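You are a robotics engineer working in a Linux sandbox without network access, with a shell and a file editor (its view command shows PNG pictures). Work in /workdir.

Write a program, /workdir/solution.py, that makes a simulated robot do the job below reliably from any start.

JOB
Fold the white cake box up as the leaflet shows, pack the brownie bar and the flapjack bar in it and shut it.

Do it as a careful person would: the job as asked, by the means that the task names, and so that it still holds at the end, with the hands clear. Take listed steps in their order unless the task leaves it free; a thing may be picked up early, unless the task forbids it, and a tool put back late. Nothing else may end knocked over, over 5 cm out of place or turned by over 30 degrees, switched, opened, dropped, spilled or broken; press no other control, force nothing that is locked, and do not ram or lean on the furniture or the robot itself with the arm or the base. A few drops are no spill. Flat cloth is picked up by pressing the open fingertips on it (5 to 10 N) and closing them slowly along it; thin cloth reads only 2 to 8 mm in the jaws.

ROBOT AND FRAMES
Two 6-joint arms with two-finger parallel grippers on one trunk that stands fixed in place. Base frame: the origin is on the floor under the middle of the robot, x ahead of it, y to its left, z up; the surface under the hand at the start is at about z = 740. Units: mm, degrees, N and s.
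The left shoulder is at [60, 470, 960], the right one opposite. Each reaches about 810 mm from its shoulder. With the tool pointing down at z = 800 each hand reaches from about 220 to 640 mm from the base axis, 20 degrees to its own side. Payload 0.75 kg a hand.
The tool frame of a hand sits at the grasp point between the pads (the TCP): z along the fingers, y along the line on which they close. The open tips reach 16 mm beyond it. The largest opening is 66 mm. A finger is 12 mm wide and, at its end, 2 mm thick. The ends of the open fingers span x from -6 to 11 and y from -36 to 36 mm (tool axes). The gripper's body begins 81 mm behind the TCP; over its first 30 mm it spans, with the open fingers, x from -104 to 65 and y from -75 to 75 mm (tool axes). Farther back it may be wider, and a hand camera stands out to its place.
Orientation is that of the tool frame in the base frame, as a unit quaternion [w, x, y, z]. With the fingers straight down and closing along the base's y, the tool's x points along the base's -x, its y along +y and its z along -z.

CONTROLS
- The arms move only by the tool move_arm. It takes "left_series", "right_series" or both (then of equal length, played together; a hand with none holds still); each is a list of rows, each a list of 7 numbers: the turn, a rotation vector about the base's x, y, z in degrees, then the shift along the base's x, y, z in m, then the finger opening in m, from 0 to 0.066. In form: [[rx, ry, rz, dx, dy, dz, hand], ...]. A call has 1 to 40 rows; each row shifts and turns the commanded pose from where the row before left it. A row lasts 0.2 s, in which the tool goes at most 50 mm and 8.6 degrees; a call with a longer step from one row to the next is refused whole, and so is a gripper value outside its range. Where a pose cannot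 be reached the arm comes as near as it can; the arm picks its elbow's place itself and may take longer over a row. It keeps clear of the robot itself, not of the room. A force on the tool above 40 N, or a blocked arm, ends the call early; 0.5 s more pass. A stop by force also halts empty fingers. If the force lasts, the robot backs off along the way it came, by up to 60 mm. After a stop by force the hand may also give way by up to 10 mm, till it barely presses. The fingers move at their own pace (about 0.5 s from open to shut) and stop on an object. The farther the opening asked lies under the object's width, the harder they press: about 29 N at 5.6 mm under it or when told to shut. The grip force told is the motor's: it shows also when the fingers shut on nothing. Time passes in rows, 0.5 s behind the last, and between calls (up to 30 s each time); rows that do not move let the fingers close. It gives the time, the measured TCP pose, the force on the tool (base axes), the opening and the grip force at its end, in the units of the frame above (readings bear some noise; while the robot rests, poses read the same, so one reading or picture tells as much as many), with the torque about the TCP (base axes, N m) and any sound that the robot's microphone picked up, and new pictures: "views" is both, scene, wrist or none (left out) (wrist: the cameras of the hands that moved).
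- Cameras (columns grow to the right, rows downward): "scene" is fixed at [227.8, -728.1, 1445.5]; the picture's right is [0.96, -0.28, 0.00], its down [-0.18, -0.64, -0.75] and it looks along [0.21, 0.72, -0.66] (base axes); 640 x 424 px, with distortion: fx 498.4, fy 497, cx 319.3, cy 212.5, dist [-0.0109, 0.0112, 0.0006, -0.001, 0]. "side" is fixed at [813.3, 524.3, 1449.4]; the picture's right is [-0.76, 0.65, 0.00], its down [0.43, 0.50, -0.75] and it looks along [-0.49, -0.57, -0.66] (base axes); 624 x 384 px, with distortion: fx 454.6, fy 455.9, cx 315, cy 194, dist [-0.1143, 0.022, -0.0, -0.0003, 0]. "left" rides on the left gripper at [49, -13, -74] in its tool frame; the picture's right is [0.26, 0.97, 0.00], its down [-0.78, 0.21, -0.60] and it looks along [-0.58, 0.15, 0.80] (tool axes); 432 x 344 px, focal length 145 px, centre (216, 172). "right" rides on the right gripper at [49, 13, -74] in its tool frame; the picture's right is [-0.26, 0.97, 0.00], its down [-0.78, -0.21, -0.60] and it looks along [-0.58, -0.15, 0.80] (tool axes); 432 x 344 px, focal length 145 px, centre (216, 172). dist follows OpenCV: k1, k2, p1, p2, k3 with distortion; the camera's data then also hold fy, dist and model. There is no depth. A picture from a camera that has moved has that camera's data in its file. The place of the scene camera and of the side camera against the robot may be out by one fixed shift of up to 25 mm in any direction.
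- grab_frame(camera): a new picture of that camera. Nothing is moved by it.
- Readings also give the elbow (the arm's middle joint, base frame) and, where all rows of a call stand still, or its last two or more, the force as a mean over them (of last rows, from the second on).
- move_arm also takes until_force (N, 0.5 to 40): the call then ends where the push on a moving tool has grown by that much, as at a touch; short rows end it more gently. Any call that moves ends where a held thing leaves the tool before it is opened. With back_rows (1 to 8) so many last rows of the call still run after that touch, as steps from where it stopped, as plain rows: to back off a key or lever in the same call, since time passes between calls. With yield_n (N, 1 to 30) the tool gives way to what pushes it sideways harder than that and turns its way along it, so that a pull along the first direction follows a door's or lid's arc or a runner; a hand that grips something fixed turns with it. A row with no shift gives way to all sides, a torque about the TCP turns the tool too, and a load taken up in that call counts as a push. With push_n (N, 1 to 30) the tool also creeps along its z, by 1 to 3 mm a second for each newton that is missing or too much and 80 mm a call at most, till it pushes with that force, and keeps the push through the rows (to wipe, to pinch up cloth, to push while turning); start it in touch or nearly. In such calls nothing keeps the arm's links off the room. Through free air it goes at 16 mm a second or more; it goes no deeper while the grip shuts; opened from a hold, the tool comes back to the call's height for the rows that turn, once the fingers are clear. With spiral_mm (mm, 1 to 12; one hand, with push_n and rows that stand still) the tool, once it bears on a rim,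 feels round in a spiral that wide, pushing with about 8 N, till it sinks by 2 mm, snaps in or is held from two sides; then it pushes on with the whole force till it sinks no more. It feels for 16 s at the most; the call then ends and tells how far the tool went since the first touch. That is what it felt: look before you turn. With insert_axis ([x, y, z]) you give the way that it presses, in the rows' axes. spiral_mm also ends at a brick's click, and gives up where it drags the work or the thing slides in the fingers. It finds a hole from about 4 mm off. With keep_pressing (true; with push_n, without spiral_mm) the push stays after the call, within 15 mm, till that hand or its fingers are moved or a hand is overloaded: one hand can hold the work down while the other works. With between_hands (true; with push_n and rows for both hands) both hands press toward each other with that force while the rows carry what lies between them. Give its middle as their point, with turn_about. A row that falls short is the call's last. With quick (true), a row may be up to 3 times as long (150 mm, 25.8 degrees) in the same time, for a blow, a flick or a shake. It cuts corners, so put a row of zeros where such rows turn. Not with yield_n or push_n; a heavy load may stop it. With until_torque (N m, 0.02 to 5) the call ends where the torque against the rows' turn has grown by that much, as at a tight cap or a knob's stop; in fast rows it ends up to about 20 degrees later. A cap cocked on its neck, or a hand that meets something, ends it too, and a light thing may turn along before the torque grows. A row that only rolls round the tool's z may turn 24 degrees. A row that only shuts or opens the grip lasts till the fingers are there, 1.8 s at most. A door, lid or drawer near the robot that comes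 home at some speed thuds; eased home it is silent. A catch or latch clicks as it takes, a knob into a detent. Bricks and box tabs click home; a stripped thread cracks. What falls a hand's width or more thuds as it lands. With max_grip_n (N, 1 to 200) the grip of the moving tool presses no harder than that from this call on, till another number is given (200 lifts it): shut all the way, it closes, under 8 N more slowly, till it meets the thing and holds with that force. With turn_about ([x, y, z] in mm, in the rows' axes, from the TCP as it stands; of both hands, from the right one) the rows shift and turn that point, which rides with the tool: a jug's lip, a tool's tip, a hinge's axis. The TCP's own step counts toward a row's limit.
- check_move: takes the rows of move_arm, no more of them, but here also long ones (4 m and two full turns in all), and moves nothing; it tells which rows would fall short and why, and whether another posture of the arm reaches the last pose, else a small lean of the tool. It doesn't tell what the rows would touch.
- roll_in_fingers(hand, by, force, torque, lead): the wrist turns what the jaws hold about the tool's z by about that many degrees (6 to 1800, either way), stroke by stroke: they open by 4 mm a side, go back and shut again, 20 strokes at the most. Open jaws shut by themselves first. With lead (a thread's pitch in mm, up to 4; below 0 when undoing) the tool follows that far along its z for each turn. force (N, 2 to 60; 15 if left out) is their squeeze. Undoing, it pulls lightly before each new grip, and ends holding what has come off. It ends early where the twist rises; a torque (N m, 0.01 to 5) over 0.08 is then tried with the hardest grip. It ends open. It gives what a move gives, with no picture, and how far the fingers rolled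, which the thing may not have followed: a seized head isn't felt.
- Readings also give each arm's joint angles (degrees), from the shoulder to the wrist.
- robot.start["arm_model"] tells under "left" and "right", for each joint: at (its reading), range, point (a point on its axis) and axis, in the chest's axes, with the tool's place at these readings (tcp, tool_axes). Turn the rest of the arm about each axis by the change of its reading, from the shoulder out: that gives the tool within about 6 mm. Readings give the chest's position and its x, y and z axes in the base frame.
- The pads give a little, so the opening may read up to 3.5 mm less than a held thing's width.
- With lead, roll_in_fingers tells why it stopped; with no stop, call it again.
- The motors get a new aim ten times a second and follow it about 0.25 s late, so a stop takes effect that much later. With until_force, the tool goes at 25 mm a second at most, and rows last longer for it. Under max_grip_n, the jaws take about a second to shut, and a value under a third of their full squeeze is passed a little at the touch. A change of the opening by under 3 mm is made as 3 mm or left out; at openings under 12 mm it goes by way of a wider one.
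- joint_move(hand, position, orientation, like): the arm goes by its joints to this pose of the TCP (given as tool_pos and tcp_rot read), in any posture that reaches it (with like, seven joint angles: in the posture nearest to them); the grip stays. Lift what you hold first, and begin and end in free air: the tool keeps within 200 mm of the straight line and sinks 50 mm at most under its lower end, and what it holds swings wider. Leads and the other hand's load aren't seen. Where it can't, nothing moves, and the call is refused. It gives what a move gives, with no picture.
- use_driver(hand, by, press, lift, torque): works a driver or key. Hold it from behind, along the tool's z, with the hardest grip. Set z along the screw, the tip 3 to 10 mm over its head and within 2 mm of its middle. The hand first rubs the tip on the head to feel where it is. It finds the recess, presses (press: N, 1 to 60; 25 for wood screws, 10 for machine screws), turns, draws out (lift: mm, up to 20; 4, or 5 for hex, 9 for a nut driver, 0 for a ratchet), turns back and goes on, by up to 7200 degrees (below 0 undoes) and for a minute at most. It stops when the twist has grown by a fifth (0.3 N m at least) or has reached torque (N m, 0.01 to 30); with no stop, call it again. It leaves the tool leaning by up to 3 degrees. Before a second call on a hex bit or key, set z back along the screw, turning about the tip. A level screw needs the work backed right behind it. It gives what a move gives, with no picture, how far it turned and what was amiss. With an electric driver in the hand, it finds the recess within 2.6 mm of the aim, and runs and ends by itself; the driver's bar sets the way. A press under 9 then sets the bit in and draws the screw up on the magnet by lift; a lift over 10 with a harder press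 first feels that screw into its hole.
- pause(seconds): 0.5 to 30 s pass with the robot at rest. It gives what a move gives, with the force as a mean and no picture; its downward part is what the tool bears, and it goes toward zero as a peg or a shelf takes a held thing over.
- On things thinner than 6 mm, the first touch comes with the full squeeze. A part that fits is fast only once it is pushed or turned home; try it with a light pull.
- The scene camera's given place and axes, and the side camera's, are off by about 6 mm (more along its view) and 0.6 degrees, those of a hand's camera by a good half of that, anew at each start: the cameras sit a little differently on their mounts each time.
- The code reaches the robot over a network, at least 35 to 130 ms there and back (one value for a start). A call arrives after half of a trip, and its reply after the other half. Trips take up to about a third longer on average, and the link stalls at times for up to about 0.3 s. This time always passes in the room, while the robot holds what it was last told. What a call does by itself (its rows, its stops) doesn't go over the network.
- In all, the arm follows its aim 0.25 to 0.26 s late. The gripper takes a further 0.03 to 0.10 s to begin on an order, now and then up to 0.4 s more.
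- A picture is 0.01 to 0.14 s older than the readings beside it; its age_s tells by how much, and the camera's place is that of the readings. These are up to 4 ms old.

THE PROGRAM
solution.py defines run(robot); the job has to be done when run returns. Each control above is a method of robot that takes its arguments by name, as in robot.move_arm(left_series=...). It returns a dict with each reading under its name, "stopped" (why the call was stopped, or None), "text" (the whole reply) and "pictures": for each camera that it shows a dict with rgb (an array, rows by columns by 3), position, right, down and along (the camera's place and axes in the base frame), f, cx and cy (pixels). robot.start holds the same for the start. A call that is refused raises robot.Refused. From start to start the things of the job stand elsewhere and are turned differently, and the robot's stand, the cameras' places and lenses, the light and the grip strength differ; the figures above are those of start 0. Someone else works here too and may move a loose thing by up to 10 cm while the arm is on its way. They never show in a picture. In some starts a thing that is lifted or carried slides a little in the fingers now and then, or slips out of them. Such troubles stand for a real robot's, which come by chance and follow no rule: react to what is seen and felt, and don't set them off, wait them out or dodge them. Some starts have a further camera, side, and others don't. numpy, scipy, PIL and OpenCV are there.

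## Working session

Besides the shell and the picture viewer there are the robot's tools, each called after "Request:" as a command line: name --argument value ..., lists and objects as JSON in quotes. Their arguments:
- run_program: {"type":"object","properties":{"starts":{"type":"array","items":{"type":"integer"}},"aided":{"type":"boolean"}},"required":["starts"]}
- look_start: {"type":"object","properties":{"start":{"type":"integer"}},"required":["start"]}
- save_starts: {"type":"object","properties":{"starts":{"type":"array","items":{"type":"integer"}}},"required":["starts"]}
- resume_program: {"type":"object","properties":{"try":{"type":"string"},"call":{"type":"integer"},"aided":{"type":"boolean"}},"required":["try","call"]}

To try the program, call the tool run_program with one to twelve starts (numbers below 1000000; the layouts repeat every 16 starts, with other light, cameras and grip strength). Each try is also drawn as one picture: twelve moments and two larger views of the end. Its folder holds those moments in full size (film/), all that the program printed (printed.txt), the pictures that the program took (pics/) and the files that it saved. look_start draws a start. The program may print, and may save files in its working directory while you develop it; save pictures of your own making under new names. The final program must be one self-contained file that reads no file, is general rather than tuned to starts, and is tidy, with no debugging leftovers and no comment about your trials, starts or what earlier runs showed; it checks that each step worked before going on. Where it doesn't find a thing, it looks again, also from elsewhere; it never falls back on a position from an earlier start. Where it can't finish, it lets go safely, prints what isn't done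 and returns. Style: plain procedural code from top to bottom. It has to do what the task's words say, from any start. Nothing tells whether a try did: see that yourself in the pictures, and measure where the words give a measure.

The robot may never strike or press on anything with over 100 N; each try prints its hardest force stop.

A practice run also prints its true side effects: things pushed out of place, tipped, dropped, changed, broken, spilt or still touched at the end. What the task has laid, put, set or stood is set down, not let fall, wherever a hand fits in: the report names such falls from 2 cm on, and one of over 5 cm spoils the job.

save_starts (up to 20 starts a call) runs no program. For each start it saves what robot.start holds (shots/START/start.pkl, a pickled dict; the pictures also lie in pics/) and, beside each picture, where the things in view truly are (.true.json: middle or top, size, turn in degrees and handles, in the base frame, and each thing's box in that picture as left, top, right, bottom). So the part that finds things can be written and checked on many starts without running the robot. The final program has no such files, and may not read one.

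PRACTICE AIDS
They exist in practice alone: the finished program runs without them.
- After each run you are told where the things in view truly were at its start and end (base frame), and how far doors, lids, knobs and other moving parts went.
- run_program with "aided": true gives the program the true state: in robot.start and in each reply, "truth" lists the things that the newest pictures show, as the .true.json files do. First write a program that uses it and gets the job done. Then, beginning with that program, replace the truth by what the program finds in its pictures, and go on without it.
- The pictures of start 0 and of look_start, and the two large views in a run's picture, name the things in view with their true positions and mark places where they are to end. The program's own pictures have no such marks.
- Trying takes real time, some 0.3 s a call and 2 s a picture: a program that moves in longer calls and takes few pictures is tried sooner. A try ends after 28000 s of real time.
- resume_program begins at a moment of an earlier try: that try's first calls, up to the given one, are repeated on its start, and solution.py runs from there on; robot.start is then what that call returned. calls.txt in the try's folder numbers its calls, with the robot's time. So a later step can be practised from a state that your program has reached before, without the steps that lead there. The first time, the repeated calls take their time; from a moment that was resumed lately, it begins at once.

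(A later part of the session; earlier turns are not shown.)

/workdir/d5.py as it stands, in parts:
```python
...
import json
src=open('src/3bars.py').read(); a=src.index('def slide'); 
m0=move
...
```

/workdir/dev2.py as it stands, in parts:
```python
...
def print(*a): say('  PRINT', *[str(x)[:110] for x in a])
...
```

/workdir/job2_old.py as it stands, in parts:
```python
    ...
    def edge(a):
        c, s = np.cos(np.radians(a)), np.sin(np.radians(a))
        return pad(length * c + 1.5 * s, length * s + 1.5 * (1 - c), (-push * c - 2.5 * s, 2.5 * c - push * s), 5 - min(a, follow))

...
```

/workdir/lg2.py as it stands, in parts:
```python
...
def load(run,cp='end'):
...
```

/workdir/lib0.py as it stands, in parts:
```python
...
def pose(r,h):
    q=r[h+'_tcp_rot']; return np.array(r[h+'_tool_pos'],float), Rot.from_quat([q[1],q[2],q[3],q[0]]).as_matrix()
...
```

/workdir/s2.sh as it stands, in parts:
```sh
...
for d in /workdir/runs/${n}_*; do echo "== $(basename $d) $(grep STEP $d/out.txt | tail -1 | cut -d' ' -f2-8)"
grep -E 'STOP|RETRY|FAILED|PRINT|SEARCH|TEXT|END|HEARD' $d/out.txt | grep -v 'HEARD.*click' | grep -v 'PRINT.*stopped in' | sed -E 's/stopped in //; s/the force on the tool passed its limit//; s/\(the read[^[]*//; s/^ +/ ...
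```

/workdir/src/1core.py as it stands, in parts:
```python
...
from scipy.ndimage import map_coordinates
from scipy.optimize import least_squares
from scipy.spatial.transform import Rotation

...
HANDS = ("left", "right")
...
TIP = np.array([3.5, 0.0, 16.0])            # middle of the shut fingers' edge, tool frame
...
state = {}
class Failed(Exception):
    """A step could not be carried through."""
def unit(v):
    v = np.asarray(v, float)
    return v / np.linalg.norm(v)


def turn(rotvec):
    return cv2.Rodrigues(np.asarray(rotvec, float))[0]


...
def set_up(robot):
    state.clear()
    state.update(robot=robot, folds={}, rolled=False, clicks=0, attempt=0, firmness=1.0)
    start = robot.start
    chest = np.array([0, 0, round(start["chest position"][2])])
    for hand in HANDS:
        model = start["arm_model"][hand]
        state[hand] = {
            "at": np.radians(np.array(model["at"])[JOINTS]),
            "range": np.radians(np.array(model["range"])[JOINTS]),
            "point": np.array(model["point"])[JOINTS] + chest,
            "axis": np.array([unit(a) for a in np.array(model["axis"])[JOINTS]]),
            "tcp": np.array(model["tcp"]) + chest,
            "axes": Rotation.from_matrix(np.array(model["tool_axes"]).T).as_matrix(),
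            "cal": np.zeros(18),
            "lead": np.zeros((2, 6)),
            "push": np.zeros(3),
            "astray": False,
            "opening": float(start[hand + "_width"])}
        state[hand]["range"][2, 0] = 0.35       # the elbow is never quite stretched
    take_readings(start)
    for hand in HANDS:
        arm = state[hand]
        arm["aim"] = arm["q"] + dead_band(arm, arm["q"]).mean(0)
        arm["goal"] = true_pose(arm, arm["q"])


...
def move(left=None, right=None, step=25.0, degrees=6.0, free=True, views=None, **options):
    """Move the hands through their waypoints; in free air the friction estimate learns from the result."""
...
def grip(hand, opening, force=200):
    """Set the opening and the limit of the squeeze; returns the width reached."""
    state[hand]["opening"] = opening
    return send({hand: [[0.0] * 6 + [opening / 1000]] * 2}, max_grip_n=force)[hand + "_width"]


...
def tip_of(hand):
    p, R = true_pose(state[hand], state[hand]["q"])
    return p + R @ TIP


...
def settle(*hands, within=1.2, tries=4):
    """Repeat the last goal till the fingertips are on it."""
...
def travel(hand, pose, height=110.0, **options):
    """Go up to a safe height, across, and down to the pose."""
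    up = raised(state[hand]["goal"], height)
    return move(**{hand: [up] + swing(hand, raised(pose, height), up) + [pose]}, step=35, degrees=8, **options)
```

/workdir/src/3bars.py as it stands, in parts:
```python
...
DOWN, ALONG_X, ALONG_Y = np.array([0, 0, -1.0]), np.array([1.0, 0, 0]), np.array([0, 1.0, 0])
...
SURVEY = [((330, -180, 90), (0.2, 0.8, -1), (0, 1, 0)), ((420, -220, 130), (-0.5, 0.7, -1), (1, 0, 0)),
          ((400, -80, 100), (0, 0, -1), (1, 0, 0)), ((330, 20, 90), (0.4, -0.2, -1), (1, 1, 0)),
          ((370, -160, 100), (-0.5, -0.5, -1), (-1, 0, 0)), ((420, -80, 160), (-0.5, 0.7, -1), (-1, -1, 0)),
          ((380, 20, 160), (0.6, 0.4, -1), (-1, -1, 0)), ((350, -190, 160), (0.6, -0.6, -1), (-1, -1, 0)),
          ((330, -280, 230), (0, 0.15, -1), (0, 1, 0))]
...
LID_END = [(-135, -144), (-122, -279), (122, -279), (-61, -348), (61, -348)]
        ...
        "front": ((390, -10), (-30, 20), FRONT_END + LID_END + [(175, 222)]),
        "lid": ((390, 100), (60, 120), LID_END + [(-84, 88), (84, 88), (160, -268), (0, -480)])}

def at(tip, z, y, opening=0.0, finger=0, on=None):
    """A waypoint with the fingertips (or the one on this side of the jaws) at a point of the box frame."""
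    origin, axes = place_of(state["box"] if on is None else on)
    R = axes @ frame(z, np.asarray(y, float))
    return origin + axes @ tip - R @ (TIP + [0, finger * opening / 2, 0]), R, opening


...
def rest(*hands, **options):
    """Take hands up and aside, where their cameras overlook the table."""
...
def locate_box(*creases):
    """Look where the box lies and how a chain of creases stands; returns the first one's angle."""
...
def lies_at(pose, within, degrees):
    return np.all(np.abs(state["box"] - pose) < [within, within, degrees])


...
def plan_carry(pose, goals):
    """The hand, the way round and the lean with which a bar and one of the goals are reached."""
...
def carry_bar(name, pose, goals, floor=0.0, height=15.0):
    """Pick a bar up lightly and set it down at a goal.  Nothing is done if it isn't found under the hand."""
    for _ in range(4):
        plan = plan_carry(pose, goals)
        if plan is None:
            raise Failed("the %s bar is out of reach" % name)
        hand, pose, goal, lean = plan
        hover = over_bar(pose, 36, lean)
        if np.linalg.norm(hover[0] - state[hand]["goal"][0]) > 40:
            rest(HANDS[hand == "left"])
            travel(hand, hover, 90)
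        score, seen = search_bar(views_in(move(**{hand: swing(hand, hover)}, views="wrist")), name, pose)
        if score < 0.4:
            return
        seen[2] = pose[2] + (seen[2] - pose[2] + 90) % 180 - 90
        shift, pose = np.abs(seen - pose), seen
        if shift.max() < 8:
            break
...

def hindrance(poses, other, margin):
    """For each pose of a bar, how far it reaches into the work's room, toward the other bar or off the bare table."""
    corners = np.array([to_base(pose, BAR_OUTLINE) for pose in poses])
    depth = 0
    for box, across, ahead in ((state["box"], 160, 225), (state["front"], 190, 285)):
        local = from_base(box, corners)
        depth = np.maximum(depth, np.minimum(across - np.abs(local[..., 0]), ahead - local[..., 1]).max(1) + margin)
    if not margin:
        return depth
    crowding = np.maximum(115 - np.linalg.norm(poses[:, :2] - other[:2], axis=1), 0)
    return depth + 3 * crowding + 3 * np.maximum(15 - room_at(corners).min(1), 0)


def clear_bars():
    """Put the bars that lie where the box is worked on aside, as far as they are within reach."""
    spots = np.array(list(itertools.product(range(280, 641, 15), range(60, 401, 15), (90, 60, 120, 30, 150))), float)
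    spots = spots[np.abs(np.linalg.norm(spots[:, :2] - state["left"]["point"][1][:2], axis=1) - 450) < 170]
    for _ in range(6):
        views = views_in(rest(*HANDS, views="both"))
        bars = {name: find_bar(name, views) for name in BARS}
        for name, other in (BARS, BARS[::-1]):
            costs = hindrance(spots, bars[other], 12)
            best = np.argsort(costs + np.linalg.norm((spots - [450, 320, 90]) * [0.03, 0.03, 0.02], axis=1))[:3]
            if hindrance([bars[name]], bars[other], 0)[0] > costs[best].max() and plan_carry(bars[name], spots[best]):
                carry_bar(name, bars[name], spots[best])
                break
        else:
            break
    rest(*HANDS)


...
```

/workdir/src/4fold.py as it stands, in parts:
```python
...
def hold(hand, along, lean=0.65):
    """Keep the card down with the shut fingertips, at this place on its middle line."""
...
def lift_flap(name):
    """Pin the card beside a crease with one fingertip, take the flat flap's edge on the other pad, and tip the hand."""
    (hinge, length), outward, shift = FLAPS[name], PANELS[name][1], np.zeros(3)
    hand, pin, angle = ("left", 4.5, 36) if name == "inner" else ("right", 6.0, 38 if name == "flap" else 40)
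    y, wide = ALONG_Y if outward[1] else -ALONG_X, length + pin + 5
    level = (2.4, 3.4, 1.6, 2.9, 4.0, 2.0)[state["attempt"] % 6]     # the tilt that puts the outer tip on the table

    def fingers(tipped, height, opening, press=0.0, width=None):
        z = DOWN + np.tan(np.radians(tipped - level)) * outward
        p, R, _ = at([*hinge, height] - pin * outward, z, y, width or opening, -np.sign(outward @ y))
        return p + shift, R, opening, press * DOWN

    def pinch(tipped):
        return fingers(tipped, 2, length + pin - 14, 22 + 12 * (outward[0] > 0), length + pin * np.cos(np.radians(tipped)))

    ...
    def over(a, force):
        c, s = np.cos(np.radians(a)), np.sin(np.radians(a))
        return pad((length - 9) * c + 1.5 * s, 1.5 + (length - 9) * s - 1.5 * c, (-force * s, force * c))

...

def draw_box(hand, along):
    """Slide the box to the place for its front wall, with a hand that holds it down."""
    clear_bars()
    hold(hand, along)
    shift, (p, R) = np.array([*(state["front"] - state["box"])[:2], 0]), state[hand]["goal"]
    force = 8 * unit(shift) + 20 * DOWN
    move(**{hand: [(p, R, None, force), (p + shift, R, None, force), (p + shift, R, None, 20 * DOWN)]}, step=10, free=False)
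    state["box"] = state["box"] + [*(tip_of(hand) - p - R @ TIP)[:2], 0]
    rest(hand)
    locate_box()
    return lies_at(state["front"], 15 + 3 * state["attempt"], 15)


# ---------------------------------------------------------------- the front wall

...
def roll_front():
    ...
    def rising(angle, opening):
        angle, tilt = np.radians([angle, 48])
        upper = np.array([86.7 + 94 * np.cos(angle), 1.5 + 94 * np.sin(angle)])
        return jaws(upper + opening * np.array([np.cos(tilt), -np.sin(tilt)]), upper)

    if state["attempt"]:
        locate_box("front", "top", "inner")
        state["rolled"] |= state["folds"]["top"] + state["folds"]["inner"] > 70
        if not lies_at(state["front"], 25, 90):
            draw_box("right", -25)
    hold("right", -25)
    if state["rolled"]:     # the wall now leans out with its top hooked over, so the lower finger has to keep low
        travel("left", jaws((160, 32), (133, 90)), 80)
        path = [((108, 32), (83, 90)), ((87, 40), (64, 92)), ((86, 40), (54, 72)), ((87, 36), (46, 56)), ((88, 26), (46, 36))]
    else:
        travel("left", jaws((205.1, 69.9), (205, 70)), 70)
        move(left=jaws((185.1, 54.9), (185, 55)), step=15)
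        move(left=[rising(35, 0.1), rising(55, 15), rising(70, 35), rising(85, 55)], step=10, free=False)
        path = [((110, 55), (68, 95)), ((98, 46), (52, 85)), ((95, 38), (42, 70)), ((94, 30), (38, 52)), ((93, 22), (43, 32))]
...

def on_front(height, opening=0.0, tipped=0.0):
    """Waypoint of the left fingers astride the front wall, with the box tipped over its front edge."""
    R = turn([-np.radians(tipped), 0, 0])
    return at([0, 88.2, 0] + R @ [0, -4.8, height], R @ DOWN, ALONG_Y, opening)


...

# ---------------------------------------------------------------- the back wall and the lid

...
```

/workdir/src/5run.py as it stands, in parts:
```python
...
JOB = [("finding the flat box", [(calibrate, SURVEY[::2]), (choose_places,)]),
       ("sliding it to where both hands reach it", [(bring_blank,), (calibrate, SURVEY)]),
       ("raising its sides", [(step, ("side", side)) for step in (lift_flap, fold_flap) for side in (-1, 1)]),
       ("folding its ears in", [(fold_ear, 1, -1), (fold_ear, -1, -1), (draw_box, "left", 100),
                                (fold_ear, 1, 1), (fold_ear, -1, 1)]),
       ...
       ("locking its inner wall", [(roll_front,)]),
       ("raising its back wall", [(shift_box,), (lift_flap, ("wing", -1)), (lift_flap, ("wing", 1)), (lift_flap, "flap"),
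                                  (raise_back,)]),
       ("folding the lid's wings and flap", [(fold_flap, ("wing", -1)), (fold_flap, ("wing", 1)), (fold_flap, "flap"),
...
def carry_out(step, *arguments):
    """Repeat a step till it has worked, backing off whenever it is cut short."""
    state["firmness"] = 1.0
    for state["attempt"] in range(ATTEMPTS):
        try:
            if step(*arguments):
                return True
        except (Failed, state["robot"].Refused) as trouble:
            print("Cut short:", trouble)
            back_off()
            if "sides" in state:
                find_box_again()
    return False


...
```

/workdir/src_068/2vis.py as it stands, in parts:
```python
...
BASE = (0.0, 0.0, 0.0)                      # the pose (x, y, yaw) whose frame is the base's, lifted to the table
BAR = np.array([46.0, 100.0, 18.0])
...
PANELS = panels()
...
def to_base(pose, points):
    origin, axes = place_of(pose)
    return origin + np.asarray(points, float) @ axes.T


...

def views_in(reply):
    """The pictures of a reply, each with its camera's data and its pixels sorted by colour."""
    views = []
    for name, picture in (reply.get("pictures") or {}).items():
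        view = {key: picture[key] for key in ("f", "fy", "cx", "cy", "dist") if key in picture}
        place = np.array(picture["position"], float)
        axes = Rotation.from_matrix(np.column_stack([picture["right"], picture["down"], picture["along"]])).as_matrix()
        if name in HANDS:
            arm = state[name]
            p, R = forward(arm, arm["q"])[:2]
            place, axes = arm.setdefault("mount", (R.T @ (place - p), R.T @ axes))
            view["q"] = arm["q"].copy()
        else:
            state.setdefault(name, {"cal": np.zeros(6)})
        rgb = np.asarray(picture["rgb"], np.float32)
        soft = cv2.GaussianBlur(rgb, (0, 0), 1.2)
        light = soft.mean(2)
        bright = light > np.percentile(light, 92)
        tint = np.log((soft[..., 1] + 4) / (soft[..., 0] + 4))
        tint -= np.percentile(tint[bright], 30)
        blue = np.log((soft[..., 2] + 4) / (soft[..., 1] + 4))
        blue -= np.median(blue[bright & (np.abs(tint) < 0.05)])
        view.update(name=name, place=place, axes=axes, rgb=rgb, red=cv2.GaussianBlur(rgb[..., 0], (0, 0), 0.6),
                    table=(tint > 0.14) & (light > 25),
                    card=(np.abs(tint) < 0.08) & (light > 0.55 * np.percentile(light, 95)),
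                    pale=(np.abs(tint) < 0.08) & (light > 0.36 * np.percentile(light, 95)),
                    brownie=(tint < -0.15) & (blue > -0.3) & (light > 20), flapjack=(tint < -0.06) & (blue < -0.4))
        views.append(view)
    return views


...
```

```bash
cd /workdir && for d in runs/076_*; do echo "$(basename $d | cut -c10-) $(grep STEP $d/out.txt | sed -E 's/STEP ([0-9]+) .*peak ([0-9]+) ([lr])?.*/\1:\2\3/' | tr '\n' ' ')"; done; grep -E 'STOP|STEP 1[0-3]' runs/076_start37/out.txt | cut -c1-260 | head; grep -h STOP runs/07[0-6]_*/out.txt runs/068*/out.txt | cut -c1-200 | sed -E 's/stopped in //; s/the force on the tool passed its limit//' | head -40
```

```text
17 0:22l 1:0l 2:18l 3:32l 4:30r 5:28r 6:27l 7:25r 8:24l 9:24l 10:21l 11:23l 12:24r 13:28l 14:28l 15:24r 16:25l 17:20l 18:37r 19:32r 20:26r 21:30l 22:23l 23:23r 24:34r 25:21l 26:17l 
23 0:21l 1:0l 2:20l 3:28l 4:33r 5:31r 6:29l 7:26l 8:26l 9:26l 10:24l 11:22r 12:23r 13:25l 14:29l 15:23r 16:25l 17:23l 18:34r 19:29r 20:34r 21:31l 22:29l 23:28l 24:28l 25:21l 26:17l 27:18l 28:23l 
24 0:25l 1:0l 2:15l 3:28l 4:32r 5:37r 6:26r 7:27r 8:21l 9:23l 10:19l 11:24r 12:25r 13:30l 14:27l 15:25r 16:25r 17:17l 18:30r 19:30r 20:27r 21:28l 22:24l 23:24r 24:22l 25:20r 26:16l 27:20l 28:20r 
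27 0:31l 1:0l 2:37l 3:34l 4:30r 5:28r 6:24l 7:24l 8:26l 9:24l 10:23l 11:27l 12:24r 13:31l 14:34l 15:24r 16:26l 17:20l 18:36r 19:28r 20:27r 21:30l 22:22l 23:22r 24:20l 25:22l 26:19l 27:23l 28:25l 
32 0:32l 1:0l 2:22l 3:34l 4:31r 5:31r 6:30l 7:25r 8:25l 9:25l 10:25l 11:24l 12:24r 13:34l 14:31l 15:23r 16:36l 17:18l 18:34r 19:27r 20:32r 21:33l 22:25l 23:23l 24:24l 25:23l 26:19l 27:19l 28:19l 
35 0:24r 1:0r 2:20l 3:30l 4:28r 5:31r 6:25l 7:27r 8:22l 9:24l 10:23l 11:23r 12:25r 13:27l 14:28l 15:25r 16:32l 17:22l 18:32r 19:36r 20:31r 21:27r 22:23l 23:26r 24:23l 25:21r 26:17l 27:21l 28:23l 
36 0:23l 1:0l 2:17l 3:31l 4:30r 5:34r 6:24l 7:23l 8:22l 9:23l 10:21l 11:23l 12:23r 13:28l 14:32l 15:24r 16:25l 17:17l 18:34r 19:30r 20:28r 21:33l 22:26l 23:24l 24:25l 25:23l 26:17l 27:20l 28:20l 
37 0:26l 1:0l 2:18l 3:29l 4:30r 5:35r 6:26l 7:26l 8:27l 9:24l 10:25l 11:27r 12:26r 13:34l 14:38l 
38 0:20l 1:0l 2:23l 3:29l 4:31r 5:30r 6:28l 7:30r 8:22l 9:24l 10:27l 11:26r 12:27r 13:26r 14:32l 15:27r 16:33l 17:20l 18:32r 19:32r 20:30r 21:38l 22:23l 23:22r 24:22l 25:23l 26:21l 27:14l 
57 0:34l 1:0l 2:21l 3:35l 4:30r 5:37r 6:30l 7:27r 8:21r 9:23l 10:22l 11:25l 12:24r 13:32l 14:34l 15:24r 16:35l 17:25l 18:33r 19:31r 20:28r 21:28l 22:25l 23:25l 24:24l 25:24l 26:19l 27:24l 28:20l 
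STEP 10 draw_box left 100 ok call 202 t=436 cpu=1 peak 25 l draw_box:1095>hold:973>bear:256 | 
STEP 11 fold_ear 1 1 ok call 222 t=475 cpu=1 peak 27 r fold_ear:1079>hold:973>bear:256 | LS=91 LFE=90
  STOP 229 fold_ear:1084 stopped in row 7 (right hand): the force on the tool passed its limit at 40 N (the readings are [ 6. -7. -1.] [-5. -4.  1.]
STEP 12 fold_ear -1 1 ok call 258 t=541 cpu=2 peak 26 r fold_ear:1083 | RS=91 RFE=87
STEP 13 lift_flap IW ok call 291 t=590 cpu=1 peak 34 l lift_flap:998 | IW=9
  STOP 387 lift_flap:1006 stopped in row 6 (left hand): the force on the tool passed its limit at 46 N (the readings are  [ 3. -4.  1.] [-3.  1. -1.]
  STOP 418 roll_front:1154 row 4 (left hand): the held thing left the tool; the commanded pose is now the measu [-1. -0. -1.] [-4. -4.  2.]
  STOP 449 roll_front:1154 row 4 (left hand): the held thing left the tool; the commanded pose is now the measu [-6.  8. -0.] [-1. -1.  1.]
  STOP 479 roll_front:1154 row 4 (left hand): the held thing left the tool; the commanded pose is now the measu [-9. 11. -0.] [-2. -1.  2.]
  STOP 597 roll_front:1154 row 2 (left hand):  at 40 N (the readings are  [ 11. -12.   3.] [-2. -1.  4.]
  STOP 522 roll_front:1158>seat_tabs:1181 row 8 (left hand):  at 40 N (the readings are  [-8.  9.  1.] [ 1. -0.  2.]
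  STOP 229 fold_ear:1084 row 7 (right hand):  at 40 N (the readings are [ 6. -7. -1.] [-5. -4.  1.]
  STOP 387 lift_flap:1006 row 6 (left hand):  at 46 N (the readings are  [ 3. -4.  1.] [-3.  1. -1.]
  STOP 379 lift_flap:1000 row 3 (right hand):  at 40 N (the readings are [-3.  0. -1.] [-6. -4.  1.]
  STOP 381 roll_front:1143>seat_tabs:1159>grip:258 row 2 (right hand):  at 40 N (the readings are [-8. 12.  2.] [-5. -3.  2.]
  STOP 413 roll_front:1141 row 4 (left hand):  at 40 N (the readings are  [ 10. -10.   5.] [ 2. -1.  2.]
  STOP 439 roll_front:1141 row 4 (left hand):  at 40 N (the readings are  [ 0. -0.  3.] [ 2. -0.  4.]
  STOP 464 roll_front:1141 row 3 (left hand):  at 40 N (the readings are  [ 10. -10.   5.] [ 1. -1.  4.]
  STOP 490 roll_front:1141 row 4 (left hand):  at 40 N (the readings are  [-2.  1.  4.] [2. 0. 4.]
  STOP 516 roll_front:1141 row 4 (left hand):  at 40 N (the readings are  [ 12. -13.   6.] [2. 0. 3.]
  STOP 541 roll_front:1141 row 4 (left hand):  at 40 N (the readings are  [ 13. -13.   5.] [ 2. -0.  4.]
  STOP 109 lift_flap:1000 row 3 (right hand):  at 40 N (the readings are [-3. -0. -0.] [-6. -3.  0.]
  STOP 278 lift_flap:1001 row 11 (left hand):  at 40 N (the readings are [ 6. -6.  1.] [2. 0. 3.]
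```

```bash
cd /workdir && ls runs/076_start37 | head -30; sed -n 1079,1088p solution.py; sed -n 222,232p runs/076_start37/calls.txt | cut -c1-400; grep -n -A14 'STEP 11' runs/076_start37/out.txt | cut -c1-250
```

```text
calls.txt
cp_0.pkl
cp_1.pkl
cp_10.pkl
cp_11.pkl
cp_12.pkl
cp_13.pkl
cp_14.pkl
cp_2.pkl
cp_3.pkl
cp_4.pkl
cp_5.pkl
cp_6.pkl
cp_7.pkl
cp_8.pkl
cp_9.pkl
cp_end.pkl
film
film.png
log.pkl
out.txt
pics
printed.txt
solution.py
    hold(*(("right", -25) if end > 0 else ("left", 100)))
    travel(hand, fingers(130, 130, 95, 45), 90)
    locate_box()
    move(**{hand: [fingers(130, 130, 72, 15), fingers(130, 130, 46, 13)]}, step=10)
    move(**{hand: [sweep(-10), sweep(10), sweep(30, 70), sweep(50, 90), sweep(70, 94), sweep(88, 93, 0.55)]}, step=8, free=False)
    move(**{hand: [sweep(105, 88, 0.3)] + [sweep(a, 85, 0.3) for a in (120, 135, 149 if end > 0 else 157)]}, step=6, free=False)
    dwell()
    move(**{hand: [fingers(inner, 85, -30, 15, 0.3) for inner in (47, 38, 29, 20, 17, 17)]}, free=False)
    reply = move(**{hand: [fingers(22, 88, -33, 25, 0.3), fingers(24, 90, -30, 75, 0.3)]}, step=15, views="wrist")
    state["folds"][name] = read_ear(views_in(reply)[0], name)
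222 475.1 s grab_frame
223 478.9 s move_arm
224 478.9 s grab_frame
225 479.0 s grab_frame
226 479.1 s grab_frame
227 481.3 s move_arm
228 485.1 s move_arm
229 487.0 s move_arm
230 488.4 s move_arm
231 490.4 s move_arm
232 491.8 s move_arm
52:STEP 11 fold_ear 1 1 ok call 222 t=475 cpu=1 peak 27 r fold_ear:1079>hold:973>bear:256 | LS=91 LFE=90
53-  #226 located [393.9 -19.4   1.9] dbox [-10.9   0.4   0.1] bare 0.013 | 
54-  STOP 229 fold_ear:1084 stopped in row 7 (right hand): the force on the tool passed its limit at 40 N (the readings are [ 6. -7. -1.] [-5. -4.  1.]
55-  PRINT Cut short: stopped in row 7 (right hand): the force on the tool passed its limit at 40 N (the readings are from after the
56-  #233 grip back_off:1388 0.00 0.00
57-  SEARCH [393.9 -19.4   1.9] -> [413.9 -55.4   3.1]
58-  RETRY fold_ear -1 1 1
59-  #242 located [411.4 -55.5   3.8] dbox [-11.4   0.5   0.2] bare 0.021 | RS=88 RFE=48 RBE=85
60-  #251 located [413.4 -55.1   3.7] dbox [-11.4   1.1   0.3] bare 0.022 | 
61-  #257 ear RFE 85/87
62-STEP 12 fold_ear -1 1 ok call 258 t=541 cpu=2 peak 26 r fold_ear:1083 | RS=91 RFE=87
63-  #262 located [414.8 -56.    2.9] dbox [-10.8   0.    0.1] bare 0.000 | 
64-  PRINT Cut short: the left hand can't reach [410. 100. 771.]
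65-  #270 grip back_off:1388 0.00 19.60
66-  SEARCH [414.8 -56.    2.9] -> [414.8 -56.    2.9]
```

```bash
cd /workdir && cat > t19.py <<'E'
import json,glob,os,numpy as np
rows={}
for d in sorted(glob.glob('shots/*')):
    n=int(os.path.basename(d)); T={}
    for f in glob.glob(d+'/**/*.true.json',recursive=True):
        t=json.load(open(f)); t=t['things'] if isinstance(t,dict) else t
        for a in t: T[a['name']]=a
    rows.setdefault(n%16,[]).append((n,{k:(np.round(v['centre'][:2]).astype(int).tolist(),round(v['yaw'])) for k,v in T.items() if 'centre' in v and 'yaw' in v and (k.endswith('bar') or k.endswith('box') or 'leaf' in k)}))
for k in sorted(rows): print(k,*rows[k][:1])
E
python3 t19.py; grep -E 'bar|plan' runs/076_start38/out.txt | cut -c1-170 | head -24
```

```text
0 (0, {'white cake box': ([415, -58], -161), 'brownie bar': ([340, 301], -92), 'flapjack bar': ([527, 154], -102)})
1 (1, {'white cake box': ([371, -75], -154), 'brownie bar': ([486, 333], 47), 'flapjack bar': ([413, 185], 79)})
2 (2, {'white cake box': ([419, -128], -157), 'brownie bar': ([305, 115], -108), 'flapjack bar': ([523, 226], -178)})
3 (3, {'white cake box': ([361, -89], -163), 'brownie bar': ([331, 212], 78), 'flapjack bar': ([466, 150], 61)})
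4 (4, {'white cake box': ([449, -41], 150), 'brownie bar': ([270, 239], -120), 'flapjack bar': ([476, 199], 111)})
5 (5, {'white cake box': ([409, -111], -175), 'brownie bar': ([314, 228], 164), 'flapjack bar': ([477, 253], 139), 'leaflet': ([680, -38], -82)})
6 (6, {'white cake box': ([420, -283], 141), 'brownie bar': ([363, 2], -88), 'flapjack bar': ([526, -28], 71), 'leaflet': ([505, -550], -132)})
7 (7, {'white cake box': ([342, -123], -152), 'brownie bar': ([281, 208], -78), 'flapjack bar': ([452, 204], 167)})
8 (8, {'white cake box': ([388, -192], -165), 'brownie bar': ([341, 130], 17), 'flapjack bar': ([462, 174], 159)})
9 (9, {'white cake box': ([292, -20], -151), 'brownie bar': ([293, 217], 57), 'flapjack bar': ([421, 198], 5)})
10 (10, {'white cake box': ([425, -81], 176), 'brownie bar': ([322, 174], -9), 'flapjack bar': ([457, 212], -56)})
11 (11, {'white cake box': ([358, -59], 158), 'brownie bar': ([312, 265], 131), 'flapjack bar': ([596, 224], 161)})
12 (12, {'white cake box': ([343, -166], 160), 'brownie bar': ([322, 100], -9), 'flapjack bar': ([525, 177], 114)})
13 (13, {'white cake box': ([364, -102], 156), 'brownie bar': ([355, 180], 138), 'flapjack bar': ([493, 163], 89)})
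14 (14, {'white cake box': ([395, -107], 160), 'brownie bar': ([366, 159], 84), 'flapjack bar': ([521, 205], -58)})
15 (15, {'white cake box': ([448, -91], -178), 'brownie bar': ([321, 173], -9), 'flapjack bar': ([585, 151], -30)})
  #13 bar brownie 0.62 [364.   6. 100.] true [363.0, 2.0, 749.0] 93.00 0
  #13 bar flapjack 0.65 [527. -24.  72.] true [526.0, -28.0, 749.0] 71.00 0
  #16 bar brownie 0.63 [364.   4.  94.] true [363.0, 2.0, 749.0] 93.00 0
  #16 bar flapjack 0.64 [528. -23.  72.] true [526.0, -28.0, 749.0] 71.00 0
  plan ('left', array([364.,   4.,  94.]), array([520., 240.,  60.]), (0, 0))
  plan ('left', array([364.,   4.,  94.]), array([520., 240.,  60.]), (0, 0))
  #19 bar brownie 0.67 [362.   6.  94.] true [363.0, 2.0, 749.0] 93.00 0
  #22 grip carry_bar:865 40.60 7.70
  #28 bar brownie 0.42 [523. 238.  66.] true [523.0, 233.0, 749.0] 60.00 0
  #29 bar brownie 0.64 [521. 238.  62.] true [523.0, 233.0, 749.0] 60.00 0
  #29 bar flapjack 0.62 [528. -23.  72.] true [526.0, -28.0, 749.0] 71.00 0
  plan ('left', array([528., -23.,  72.]), array([580., 135.,  90.]), (0, 0.85))
  plan ('left', array([528., -23.,  72.]), array([580., 135.,  90.]), (0, 0.85))
  #32 bar flapjack 0.42 [620. -54.  74.] true [618.0, -59.0, 749.0] 71.00 0
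  plan None
  PRINT Cut short: the flapjack bar is out of reach
  #42 bar brownie 0.44 [523. 238.  66.] true [523.0, 233.0, 749.0] 60.00 0
  #43 bar brownie 0.64 [521. 238.  62.] true [523.0, 233.0, 749.0] 60.00 0
  #43 bar flapjack 0.61 [620. -54.  72.] true [618.0, -59.0, 749.0] 71.00 0
  #47 located [ 422.5 -280.1  -38.4] dbox [-2.5 -2.9 -0.6] bare 0.000 | 
  #51 located [ 422.4 -279.9  -38.3] dbox [-2.4 -3.1 -0.7] bare 0.000 | 
  #59 located [ 406.4 -146.4  -34.3] dbox [-2.4 -2.6 -0.7] bare 0.000 | 
  #60 bar brownie 0.43 [523. 238.  62.] true [523.0, 233.0, 749.0] 60.00 0
  #61 bar brownie 0.65 [521. 238.  62.] true [523.0, 233.0, 749.0] 60.00 0
```

```bash
cd /workdir && cat > t20.py <<'E'
exec(open('lg2.py').read())
state.update(pickle.load(open('runs/076_start38/cp_1.pkl','rb'))[1])
L={0:[(340,301,-92),(527,154,-102)],1:[(486,333,47),(413,185,79)],2:[(305,115,-108),(523,226,-178)],3:[(331,212,78),(466,150,61)],4:[(270,239,-120),(476,199,111)],5:[(314,228,164),(477,253,139)],6:[(363,2,-88),(526,-28,71)],7:[(281,208,-78),(452,204,167)],8:[(341,130,17),(462,174,159)],9:[(293,217,57),(421,198,5)],10:[(322,174,-9),(457,212,-56)],11:[(312,265,131),(596,224,161)],12:[(322,100,-9),(525,177,114)],13:[(355,180,138),(493,163,89)],14:[(366,159,84),(521,205,-58)],15:[(321,173,-9),(585,151,-30)]}
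goal=[np.array([390,60,90.])]
for k,bars in L.items():
    s=''
    for b in bars:
        bad=[]
        for a in range(0,360,30):
            p=np.array(b,float)+[100*np.cos(np.radians(a)),100*np.sin(np.radians(a)),0]
            if plan_carry(p,goal) is None: bad.append(p[:2].round().astype(int).tolist())
        s+=f'  {b} {"ok" if plan_carry(np.array(b,float),goal) else "NO"} bad {bad}'
    print(k,s,flush=True)
E
time python3 t20.py
```

```text
0   (340, 301, -92) ok bad []  (527, 154, -102) ok bad []
1   (486, 333, 47) ok bad []  (413, 185, 79) ok bad []
2   (305, 115, -108) ok bad []  (523, 226, -178) ok bad []
3   (331, 212, 78) ok bad []  (466, 150, 61) ok bad []
4   (270, 239, -120) ok bad []  (476, 199, 111) ok bad []
5   (314, 228, 164) ok bad []  (477, 253, 139) ok bad []
6   (363, 2, -88) ok bad []  (526, -28, 71) ok bad [[626, -28], [613, -78]]
7   (281, 208, -78) ok bad []  (452, 204, 167) ok bad []
8   (341, 130, 17) ok bad []  (462, 174, 159) ok bad []
9   (293, 217, 57) ok bad []  (421, 198, 5) ok bad []
10   (322, 174, -9) ok bad []  (457, 212, -56) ok bad []
11   (312, 265, 131) ok bad []  (596, 224, 161) ok bad [[696, 224], [683, 274], [596, 124], [646, 137], [683, 174]]
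12   (322, 100, -9) ok bad []  (525, 177, 114) ok bad []
13   (355, 180, 138) ok bad []  (493, 163, 89) ok bad []
14   (366, 159, 84) ok bad []  (521, 205, -58) ok bad []
15   (321, 173, -9) ok bad []  (585, 151, -30) ok bad [[685, 151], [672, 201], [585, 51], [635, 64], [672, 101]]
real	0m50.749s
user	0m50.832s
sys	0m0.048s
```

```bash
cd /workdir && for d in runs/068_* runs/076_*; do echo "$(basename $d) $(grep RETRY $d/out.txt | awk '{k=$2" "$3; if (NF>4) k=k" "$4; if (NF==3) k=$2; a[k]=$NF} END {for (k in a) printf "%s:%s; ", k, a[k]}')"; done; grep -h plan runs/076_*/out.txt runs/068_*/out.txt | sed -E "s/.*\('(l|r)[a-z]*'.*\), (\(.*\))\)/\1 \2/" | sort | uniq -c; grep -h 'STEP 1 ' runs/076*/out.txt runs/068*/out.txt | sed 's/.*|//'
```

```text
068_start14 bring_blank:1; lift_flap LF:1; 
068_start16 lift_flap RW:1; bring_blank:1; 
068_start18 lift_flap RW:1; bring_blank:1; lift_flap LW:1; 
068_start22 lift_flap RS:3; roll_front:6; bring_blank:3; 
068_start26 lift_flap LS:1; lift_flap IW:1; 
068_start29 bring_blank:1; 
068_start41 bring_blank:6; 
068_start44 lift_flap RW:1; bring_blank:1; 
076_start17 pack brownie 22:6; lift_flap RW:4; bring_blank:1; lift_flap LW:1; 
076_start23 lift_flap RS:1; lift_flap RW:1; bring_blank:1; lift_flap LF:1; lift_flap LW:1; 
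076_start24 bring_blank:1; 
076_start27 lift_flap RW:1; bring_blank:1; 
076_start32 lift_flap RW:1; bring_blank:1; lift_flap LF:1; 
076_start35 lift_flap RW:1; bring_blank:1; 
076_start36 lift_flap RW:1; bring_blank:1; 
076_start37 fold_ear -1 1:1; lift_flap IW:6; 
076_start38 pack flapjack -40:6; lift_flap RW:1; bring_blank:4; raise_back:1; 
076_start57 lift_flap RW:1; bring_blank:1; 
      8   plan None
    103 l (0, 0)
      4 l (0, 0.85)
  [ 390. -100.    0.] [390. -10.   0.] [390. 100.   0.]
  [ 390. -100.    0.] [390. -10.   0.] [390. 100.   0.]
  [ 390. -100.    0.] [390. -10.   0.] [390. 100.   0.]
  [ 390. -100.    0.] [390. -10.   0.] [390. 100.   0.]
  [ 390. -100.    0.] [390. -10.   0.] [390. 100.   0.]
  [ 390. -100.    0.] [390. -10.   0.] [390. 100.   0.]
  [ 390. -100.    0.] [390. -10.   0.] [390. 100.   0.]
  [ 390. -100.    0.] [390. -10.   0.] [390. 100.   0.]
  [390. -70.   0.] [390. -15.   0.] [405.  60.   0.]
  [390. -75.   0.] [390. -10.   0.] [390. 100.   0.]
  [ 390. -100.    0.] [390. -20.   0.] [390. 100.   0.]
  [ 390. -100.    0.] [390. -20.   0.] [390. 100.   0.]
  [ 390. -100.    0.] [390. -20.   0.] [390. 100.   0.]
  [390. -75.   0.] [405. -40.   0.] [405.  60.   0.]
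  [ 390. -100.    0.] [390. -20.   0.] [390. 100.   0.]
  [ 390. -100.    0.] [390. -20.   0.] [390. 100.   0.]
  [ 390. -125.    0.] [390. -20.   0.] [390. 100.   0.]
  [ 390. -100.    0.] [390. -20.   0.] [390. 100.   0.]
```

```bash
cd /workdir && cp -r src src_076 && python3 - <<'E'
import re
def sub(f,a,b):
    s=open(f).read(); assert s.count(a)==1,(f,a,s.count(a)); open(f,'w').write(s.replace(a,b))
sub('src/1core.py','from scipy.optimize import least_squares\n','')
sub('src/1core.py','state.update(robot=robot, folds={}, rolled=False,','state.update(robot=robot, part=None, folds={}, rolled=False,')
# colours
sub('src/2vis.py','''def views_in(reply):
    """The pictures of a reply, each with its camera's data and its pixels sorted by colour."""
''','''def sort_pixels(camera, rgb):
    """Masks of table, card and bars.  White is what the camera's pictures have mostly shown as their brightest part."""
    soft = cv2.GaussianBlur(rgb, (0, 0), 1.2)
    light, tint, blue = soft.mean(2), *np.moveaxis(np.diff(np.log(soft + 4)), 2, 0)
    bright = light > np.percentile(light, 92)
    white = np.percentile(tint[bright], 30)
    whites = state[camera].setdefault("whites", [])
    whites.append((white, np.median(blue[bright & (np.abs(tint - white) < 0.05)])))
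    tint, blue = (values - cast for values, cast in zip((tint, blue), np.median(whites, 0)))
    return {"table": (tint > 0.14) & (light > 25),
            "card": (np.abs(tint) < 0.08) & (light > 0.55 * np.percentile(light, 95)),
            "pale": (np.abs(tint) < 0.08) & (light > 0.36 * np.percentile(light, 95)),
            "brownie": (tint < -0.15) & (blue > -0.3) & (light > 20),
            "flapjack": (tint < -0.06) & (blue < -0.4)}


def views_in(reply):
    """The pictures of a reply, each with its camera's data and its pixels sorted by colour."""
''')
s=open('src/2vis.py').read()
a=s.index('        soft = cv2.GaussianBlur(rgb, (0, 0), 1.2)\n        light = soft.mean(2)'); b=s.index('        views.append(view)')
s=s[:a]+'''        view.update(name=name, place=place, axes=axes, rgb=rgb, red=cv2.GaussianBlur(rgb[..., 0], (0, 0), 0.6))
        view.update(sort_pixels(name, rgb))
'''+s[b:]
open('src/2vis.py','w').write(s)
# places
sub('src/3bars.py','"lid": ((390, 100), (60, 120), LID_END + [(-84, 88), (84, 88),','"lid": ((390, 100), (75, 120), LID_END + [(-55, 70), (55, 70),')
# fetch
sub('src/3bars.py','''def hindrance(poses''','''def fetch_bar(pose):
    """Draw a bar that is too far off to be gripped toward the left arm, with the fingertips lightly on its near end."""
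    toward = unit([*(state["left"]["point"][1][:2] - pose[:2]), 0])
    spot = max((to_base(pose, (0, end, 0)) for end in (-33, 33)), key=toward.dot)

    def fingers(way, height, press=0.0):
        return *at((*(spot + way * toward)[:2], height), DOWN - 1.1 * toward, np.cross(DOWN, toward), on=BASE), press * DOWN

    rest("right")
    travel("left", fingers(0, 45), 110)
    move(left=fingers(0, 28))
    settle("left", within=2)
    press = min(4.0, 2.0 + 0.5 * state["attempt"])
    move(left=[fingers(0, BAR[2]), fingers(0, BAR[2], press), fingers(80, BAR[2], press), fingers(80, 45)], step=5, free=False)


def hindrance(poses''')
sub('src/3bars.py','''    """Pick a bar up lightly and set it down at a goal.  Nothing is done if it isn't found under the hand."""
    for _ in range(4):
        plan = plan_carry(pose, goals)
        if plan is None:
            raise Failed("the %s bar is out of reach" % name)
''','''    """Pick a bar up lightly and set it down at a goal.

    One that is out of reach is only drawn nearer, and nothing is done if it isn't found under the hand."""
    for _ in range(4):
        plan = plan_carry(pose, goals)
        if plan is None:
            fetch_bar(pose)
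            return
''')
sub('src/3bars.py','''            if hindrance([bars[name]], bars[other], 0)[0] > costs[best].max() and plan_carry(bars[name], spots[best]):
''','''            if hindrance([bars[name]], bars[other], 0)[0] > costs[best].max() and plan_carry(bars[name], spots[best]):
''')
sub('src/4fold.py','''    level = (2.4, 3.4, 1.6, 2.9, 4.0, 2.0)[state["attempt"] % 6]     # the tilt that puts the outer tip on the table
''','''    # The tilt that puts the outer tip on the table; the lid's end of the card rides a little higher.
    level = (2.4, 3.4, 1.6, 2.9, 4.0, 2.0)[state["attempt"] % 6] + 0.8 * (PANELS[name][0] == "lid")
''')
E
grep -n 'least_squares' src/*; sed -n '/^def clear_bars/,/^# ---/p' src/3bars.py
```

```text
def clear_bars():
    """Put the bars that lie where the box is worked on aside, as far as they are within reach."""
    spots = np.array(list(itertools.product(range(280, 641, 15), range(60, 401, 15), (90, 60, 120, 30, 150))), float)
    spots = spots[np.abs(np.linalg.norm(spots[:, :2] - state["left"]["point"][1][:2], axis=1) - 450) < 170]
    for _ in range(6):
        views = views_in(rest(*HANDS, views="both"))
        bars = {name: find_bar(name, views) for name in BARS}
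        for name, other in (BARS, BARS[::-1]):
            costs = hindrance(spots, bars[other], 12)
            best = np.argsort(costs + np.linalg.norm((spots - [450, 320, 90]) * [0.03, 0.03, 0.02], axis=1))[:3]
            if hindrance([bars[name]], bars[other], 0)[0] > costs[best].max() and plan_carry(bars[name], spots[best]):
                carry_bar(name, bars[name], spots[best])
                break
        else:
            break
    rest(*HANDS)


# ---------------------------------------------------------------- sliding the flat blank
```

```bash
cd /workdir && python3 - <<'E'
def sub(f,a,b):
    s=open(f).read(); assert s.count(a)==1,(f,a,s.count(a)); open(f,'w').write(s.replace(a,b))
def cut(f,a,b,new=''):
    s=open(f).read(); i=s.index(a); j=s.index(b,i); open(f,'w').write(s[:i]+new+s[j:])
sub('src/4fold.py',"on the table; the lid's end of the card rides a little higher.","on the table, a little more for the lid's flaps.")
sub('src/3bars.py','"""Put the bars that lie where the box is worked on aside, as far as they are within reach."""','"""Put the bars that lie where the box is worked on aside, and bring far ones within reach."""')
sub('src/3bars.py','> costs[best].max() and plan_carry(','> costs[best].max() or not plan_carry(')
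cut('src/4fold.py','def draw_box(hand, along):','# ---------------------------------------------------------------- the front wall')
sub('src/4fold.py','''        if not lies_at(state["front"], 25, 90):
            draw_box("right", -25)
''','')
cut('src/4fold.py','def on_front(height','# ---------------------------------------------------------------- the back wall','''# ---------------------------------------------------------------- sliding the half-folded box

def on_front(height, opening=0.0, tipped=0.0):
    """Waypoint of the left fingers astride the front wall, with the box tipped over its front edge."""
    R = turn([-np.radians(tipped), 0, 0])
    return at([0, 88.2, 0] + R @ [0, -4.8, height], R @ DOWN, ALONG_Y, opening)


def take_front(height, force):
    """Grip the rolled front wall with the left hand."""
    travel("left", on_front(75, 40), 90)
    locate_box()
    move(left=on_front(75, 40))
    settle("left", within=2)
    move(left=on_front(height, 40), step=10)
    if not 5 < grip("left", 0, force) < 13:
        raise Failed("the front wall isn't between the fingers")


def shift_box(place):
    """Take the box by its rolled front wall and slide it to a place."""
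    take_front(30, 15)
    state["box"] = place.copy()
    move(left=on_front(30), step=10, degrees=3)
    settle("left", within=2)
    grip("left", 40)
    move(left=on_front(90, 40), step=15)


def draw_box(place):
    """Slide the box to a place with a hand that holds it down."""
    hand, along = ("right", -25) if "front" in state["folds"] else ("left", 100)
    hold(hand, along)
    shift, (p, R) = np.array([*(place - state["box"])[:2], 0]), state[hand]["goal"]
    force = 8 * unit(shift) + 20 * DOWN
    move(**{hand: [(p, R, None, force), (p + shift, R, None, force), (p + shift, R, None, 20 * DOWN)]}, step=10, free=False)
    state["box"] = state["box"] + [*(tip_of(hand) - p - R @ TIP)[:2], 0]


def place_box(slack):
    """Bring the box to the place for the present part of the work, unless it lies there or its lid is already over."""
    place, degrees = state[state["part"]], 4 + slack / 2 if state["part"] == "lid" else 90
    if not lies_at(place, 14 + slack, degrees):
        rest(*HANDS)
        if state["part"] != "lid":
            draw_box(place)
        elif locate_box("back", "lid") < 60:
            shift_box(place)
        rest(*HANDS)
        locate_box()
    return lies_at(place, 14 + slack, degrees)


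def move_on(part):
    """Go over to the next part of the work, with the bars out of its way."""
    clear_bars()
    state["part"] = part
    return place_box(2 * state["attempt"])


''')
sub('src/5run.py','(calibrate, SURVEY)]','(calibrate, SURVEY), (move_on, "sides")]')
sub('src/5run.py','(draw_box, "left", 100),','(move_on, "front"),')
sub('src/5run.py','[(shift_box,), (lift_flap, ("wing", -1)), (lift_flap, ("wing", 1)), (lift_flap, "flap"),\n                                  (raise_back,)]','[(move_on, "lid"), (lift_flap, ("wing", -1)), (lift_flap, ("wing", 1)),\n                                  (lift_flap, "flap"), (raise_back,)]')
sub('src/5run.py','''        try:
            if step(*arguments):''','''        try:
            if state["part"]:
                place_box(12)
            if step(*arguments):''')
sub('src/5run.py','"""Repeat a step till it has worked, backing off whenever it is cut short."""','"""Repeat a step till it has worked; back off whenever it is cut short, and put the box back if it was pushed away."""')
E
grep -n 'locate_box("back", "lid")' src/*; grep -h -B3 'STEP 17' runs/076_*/out.txt | grep located | cut -c1-100; grep -h -B2 'STEP 10' runs/076_*/out.txt | grep located | cut -c1-100 | awk 'NR%2==0'
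```

```text
src/4fold.py:274:        elif locate_box("back", "lid") < 60:
src/4fold.py:315:    risen = locate_box("back", "lid") > 70
src/4fold.py:334:    if locate_box("back", "lid") < 28:
src/4fold.py:348:        locate_box("back", "lid")
src/4fold.py:412:    return locate_box("back", "lid") + state["folds"]["lid"] > 172
  #312 located [388.3 -24.    2.6] dbox [-3.3  1.   0.4] bare 0.009 | 
  #325 located [389.9  99.7   0.4] dbox [-2.9  0.3 -0.4] bare 0.000 | 
  #342 located [392.5 -30.4   2.3] dbox [-2.5  4.4  0.7] bare 0.004 | 
  #360 located [391.3  99.9  -0.1] dbox [-4.3  2.1  0.1] bare 0.000 | 
  #339 located [397.4 -19.   -0.1] dbox [-0.4 -3.  -0.9] bare 0.000 | 
  #350 located [389.1  98.8  -0.5] dbox [-0.1 -2.8 -0.5] bare 0.000 | 
  #327 located [393.2 -27.   -0. ] dbox [2.8 2.  0. ] bare 0.000 | RS=90
  #338 located [390.8  99.3   0.1] dbox [ 2.2  1.7 -0.1] bare 0.000 | 
  #321 located [389.7 -25.    1. ] dbox [5.3 2.  0. ] bare 0.000 | 
  #331 located [391.8  99.5  -0.7] dbox [4.2 0.5 0.7] bare 0.000 | 
  #327 located [392.2 -21.5   0.7] dbox [ 4.8 -0.5  0.3] bare 0.000 | 
  #341 located [392.7  98.8  -0.1] dbox [ 5.3 -1.8  0.1] bare 0.000 | 
  #332 located [386.4 -23.4  -2.1] dbox [ 3.6 -1.6  0.1] bare 0.025 | 
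  #344 located [389.3  99.8  -0.2] dbox [ 3.7 -2.8  0.2] bare 0.000 | 
  #365 located [392.7 -27.8  -1.3] dbox [-0.7 -2.2 -0.7] bare 0.000 | 
  #377 located [404.1  59.5   0.4] dbox [ 0.9 -3.5 -0.4] bare 0.000 | 
  #331 located [385.3 -19.5   1.3] dbox [ 8.7 -3.5 -0.3] bare 0.007 | 
  #346 located [392.1  98.6   0.3] dbox [ 8.9 -3.6 -0.3] bare 0.000 | 
  #208 located [387.9 -16.9   2. ] dbox [-2.9 -0.1  0. ] bare 0.003 | 
  #234 located [387.6 -21.5   2.9] dbox [-3.6  2.5  0.1] bare 0.003 | 
  #230 located [392.2 -15.3   1.1] dbox [-1.2 -2.7 -0.1] bare 0.007 | 
  #221 located [393.9 -17.8  -0.5] dbox [3.1 1.8 0.5] bare 0.003 | 
  #217 located [389.7 -17.3   1. ] dbox [ 5.3  1.3 -0. ] bare 0.003 | 
  #223 located [393.7 -16.3   1.3] dbox [ 4.3 -1.7 -0.3] bare 0.000 | 
  #227 located [389.2 -16.4  -1.8] dbox [ 3.8 -2.6 -0.2] bare 0.003 | 
  #201 located [392.6 -19.    2.5] dbox [-10.6   1.   -0.5] bare 0.010 | 
  #257 located [390.9 -22.5  -0.9] dbox [-0.9 -2.5 -0.1] bare 0.003 | 
  #222 located [385.6 -16.    1.1] dbox [ 8.4 -3.  -0.1] bare 0.000 | 
```

```bash
cd /workdir && python3 - <<'E'
def sub(f,a,b):
    s=open(f).read(); assert s.count(a)==1,(f,a,s.count(a)); open(f,'w').write(s.replace(a,b))
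sub('src/4fold.py','        elif locate_box("back", "lid") < 60:','        elif "back" not in state["folds"] or locate_box("back", "lid") < 60:')
sub('src/4fold.py','''    force = 8 * unit(shift) + 20 * DOWN
''','''    shift, force = shift + 6 * unit(shift), 8 * unit(shift) + 20 * DOWN     # the card trails the command
''')
E
grep -h END runs/068*/out.txt runs/076*/out.txt | sed 's/.*LF=[0-9]* //'; grep -h -i -E 'slip|slid|moved by|someone' runs/0[67]*/printed.txt runs/0[67]*/out.txt | head; cat runs/076_start23/printed.txt | head -20
```

```text
[-1. 21. 12.] [  1. -40.  12.]
[-2. 20. 12.] [ -4. -46.  12.]
[ 3. 22. 12.] [ -1. -41.  12.]
[ 91. 297.   9.] [191.  95.   9.]
[-2. 22. 12.] [ -1. -41.  12.]
[-0. 17. 12.] [  2. -45.  12.]
[323. 258.   9.] [419. 231.   9.]
[ 6. 24. 12.] [  0. -36.  12.]
[ 92. 234.   9.] [-26. 214.   9.]
[ 0. 22. 12.] [ -1. -43.  12.]
[ 1. 19. 12.] [  4. -43.  12.]
[ 1. 18. 12.] [ -2. -42.  12.]
[ 3. 21. 12.] [ -1. -42.  12.]
[ 3. 18. 12.] [ -1. -46.  12.]
[-2. 20. 12.] [  4. -43.  12.]
[ 14. 412.   9.] [131. 379.   9.]
[ 3. 21. 12.] [ 236. -111.    9.]
[-3. 21. 12.] [ -0. -41.  12.]
#38 slid L tip=[-15.5  16.2  10.9] miss=[ 0.2  2.  -1.1] F=[  6. -17. -10.] w=0 R tip=[ -87.  -203.    13.9] miss=[2.7 0.6 1.9] F=[  1.  -1. -10.] w=0 
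#53 slid L tip=[ 3.6 50.2 11. ] miss=[ 0.8  2.1 -1. ] F=[ 10. -17.  -9.] w=0 R tip=[ -17.2 -180.8   12.7] miss=[ 2.9 -0.1  0.7] F=[  1.  -1. -10.] w=0 
#68 slid L tip=[ 1.6 52.2 10.6] miss=[-2.8  2.3 -1.4] F=[ 11. -16. -10.] w=0 R tip=[ -10.3 -181.7   11.4] miss=[-0.6 -2.  -0.6] F=[ 10.   4. -10.] w=0 
#35 slid L tip=[24.9 13.8 13.1] miss=[ 1.3 -0.4  1.1] F=[  3. -16.  -9.] w=0 R tip=[ -73.1 -191.6   15.6] miss=[4.1 0.9 3.6] F=[-2. -0. -9.] w=0 
#50 slid L tip=[11.9 49.8 13. ] miss=[1.6 0.7 1. ] F=[  6. -15.  -8.] w=0 R tip=[ -34.1 -175.4   13.5] miss=[5.  0.2 1.5] F=[ 7.  1. -9.] w=0 
#65 slid L tip=[ 8.3 50.8 13.2] miss=[-1.8 -0.4  1.2] F=[  7. -10.  -9.] w=0 R tip=[ -28.6 -175.6   12.2] miss=[ 0.4 -0.2  0.2] F=[10.  2. -9.] w=0 
#80 slid L tip=[ 4.9 52.7 11.9] miss=[-0.   2.2 -0.1] F=[  6. -10.  -8.] w=0 R tip=[ -25.6 -177.3   10.2] miss=[-0.9  0.3 -1.8] F=[ 1. -1. -9.] w=0 
#95 slid L tip=[ 5.3 53.9 15.7] miss=[2.5 1.6 3.7] F=[ 5. -9. -8.] w=0 R tip=[ -17.1 -174.4   13.6] miss=[2.5 2.2 1.6] F=[ 5.  3. -9.] w=0 
#110 slid L tip=[ 0.9 52.5 10.1] miss=[-5.5  3.9 -1.9] F=[-0. -0. -7.] w=0 R tip=[  -2.  -178.2   13.2] miss=[4.6 2.8 1.2] F=[ 8.  3. -8.] w=0 
FAILED the flat box doesn't slide to where both hands reach it
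```

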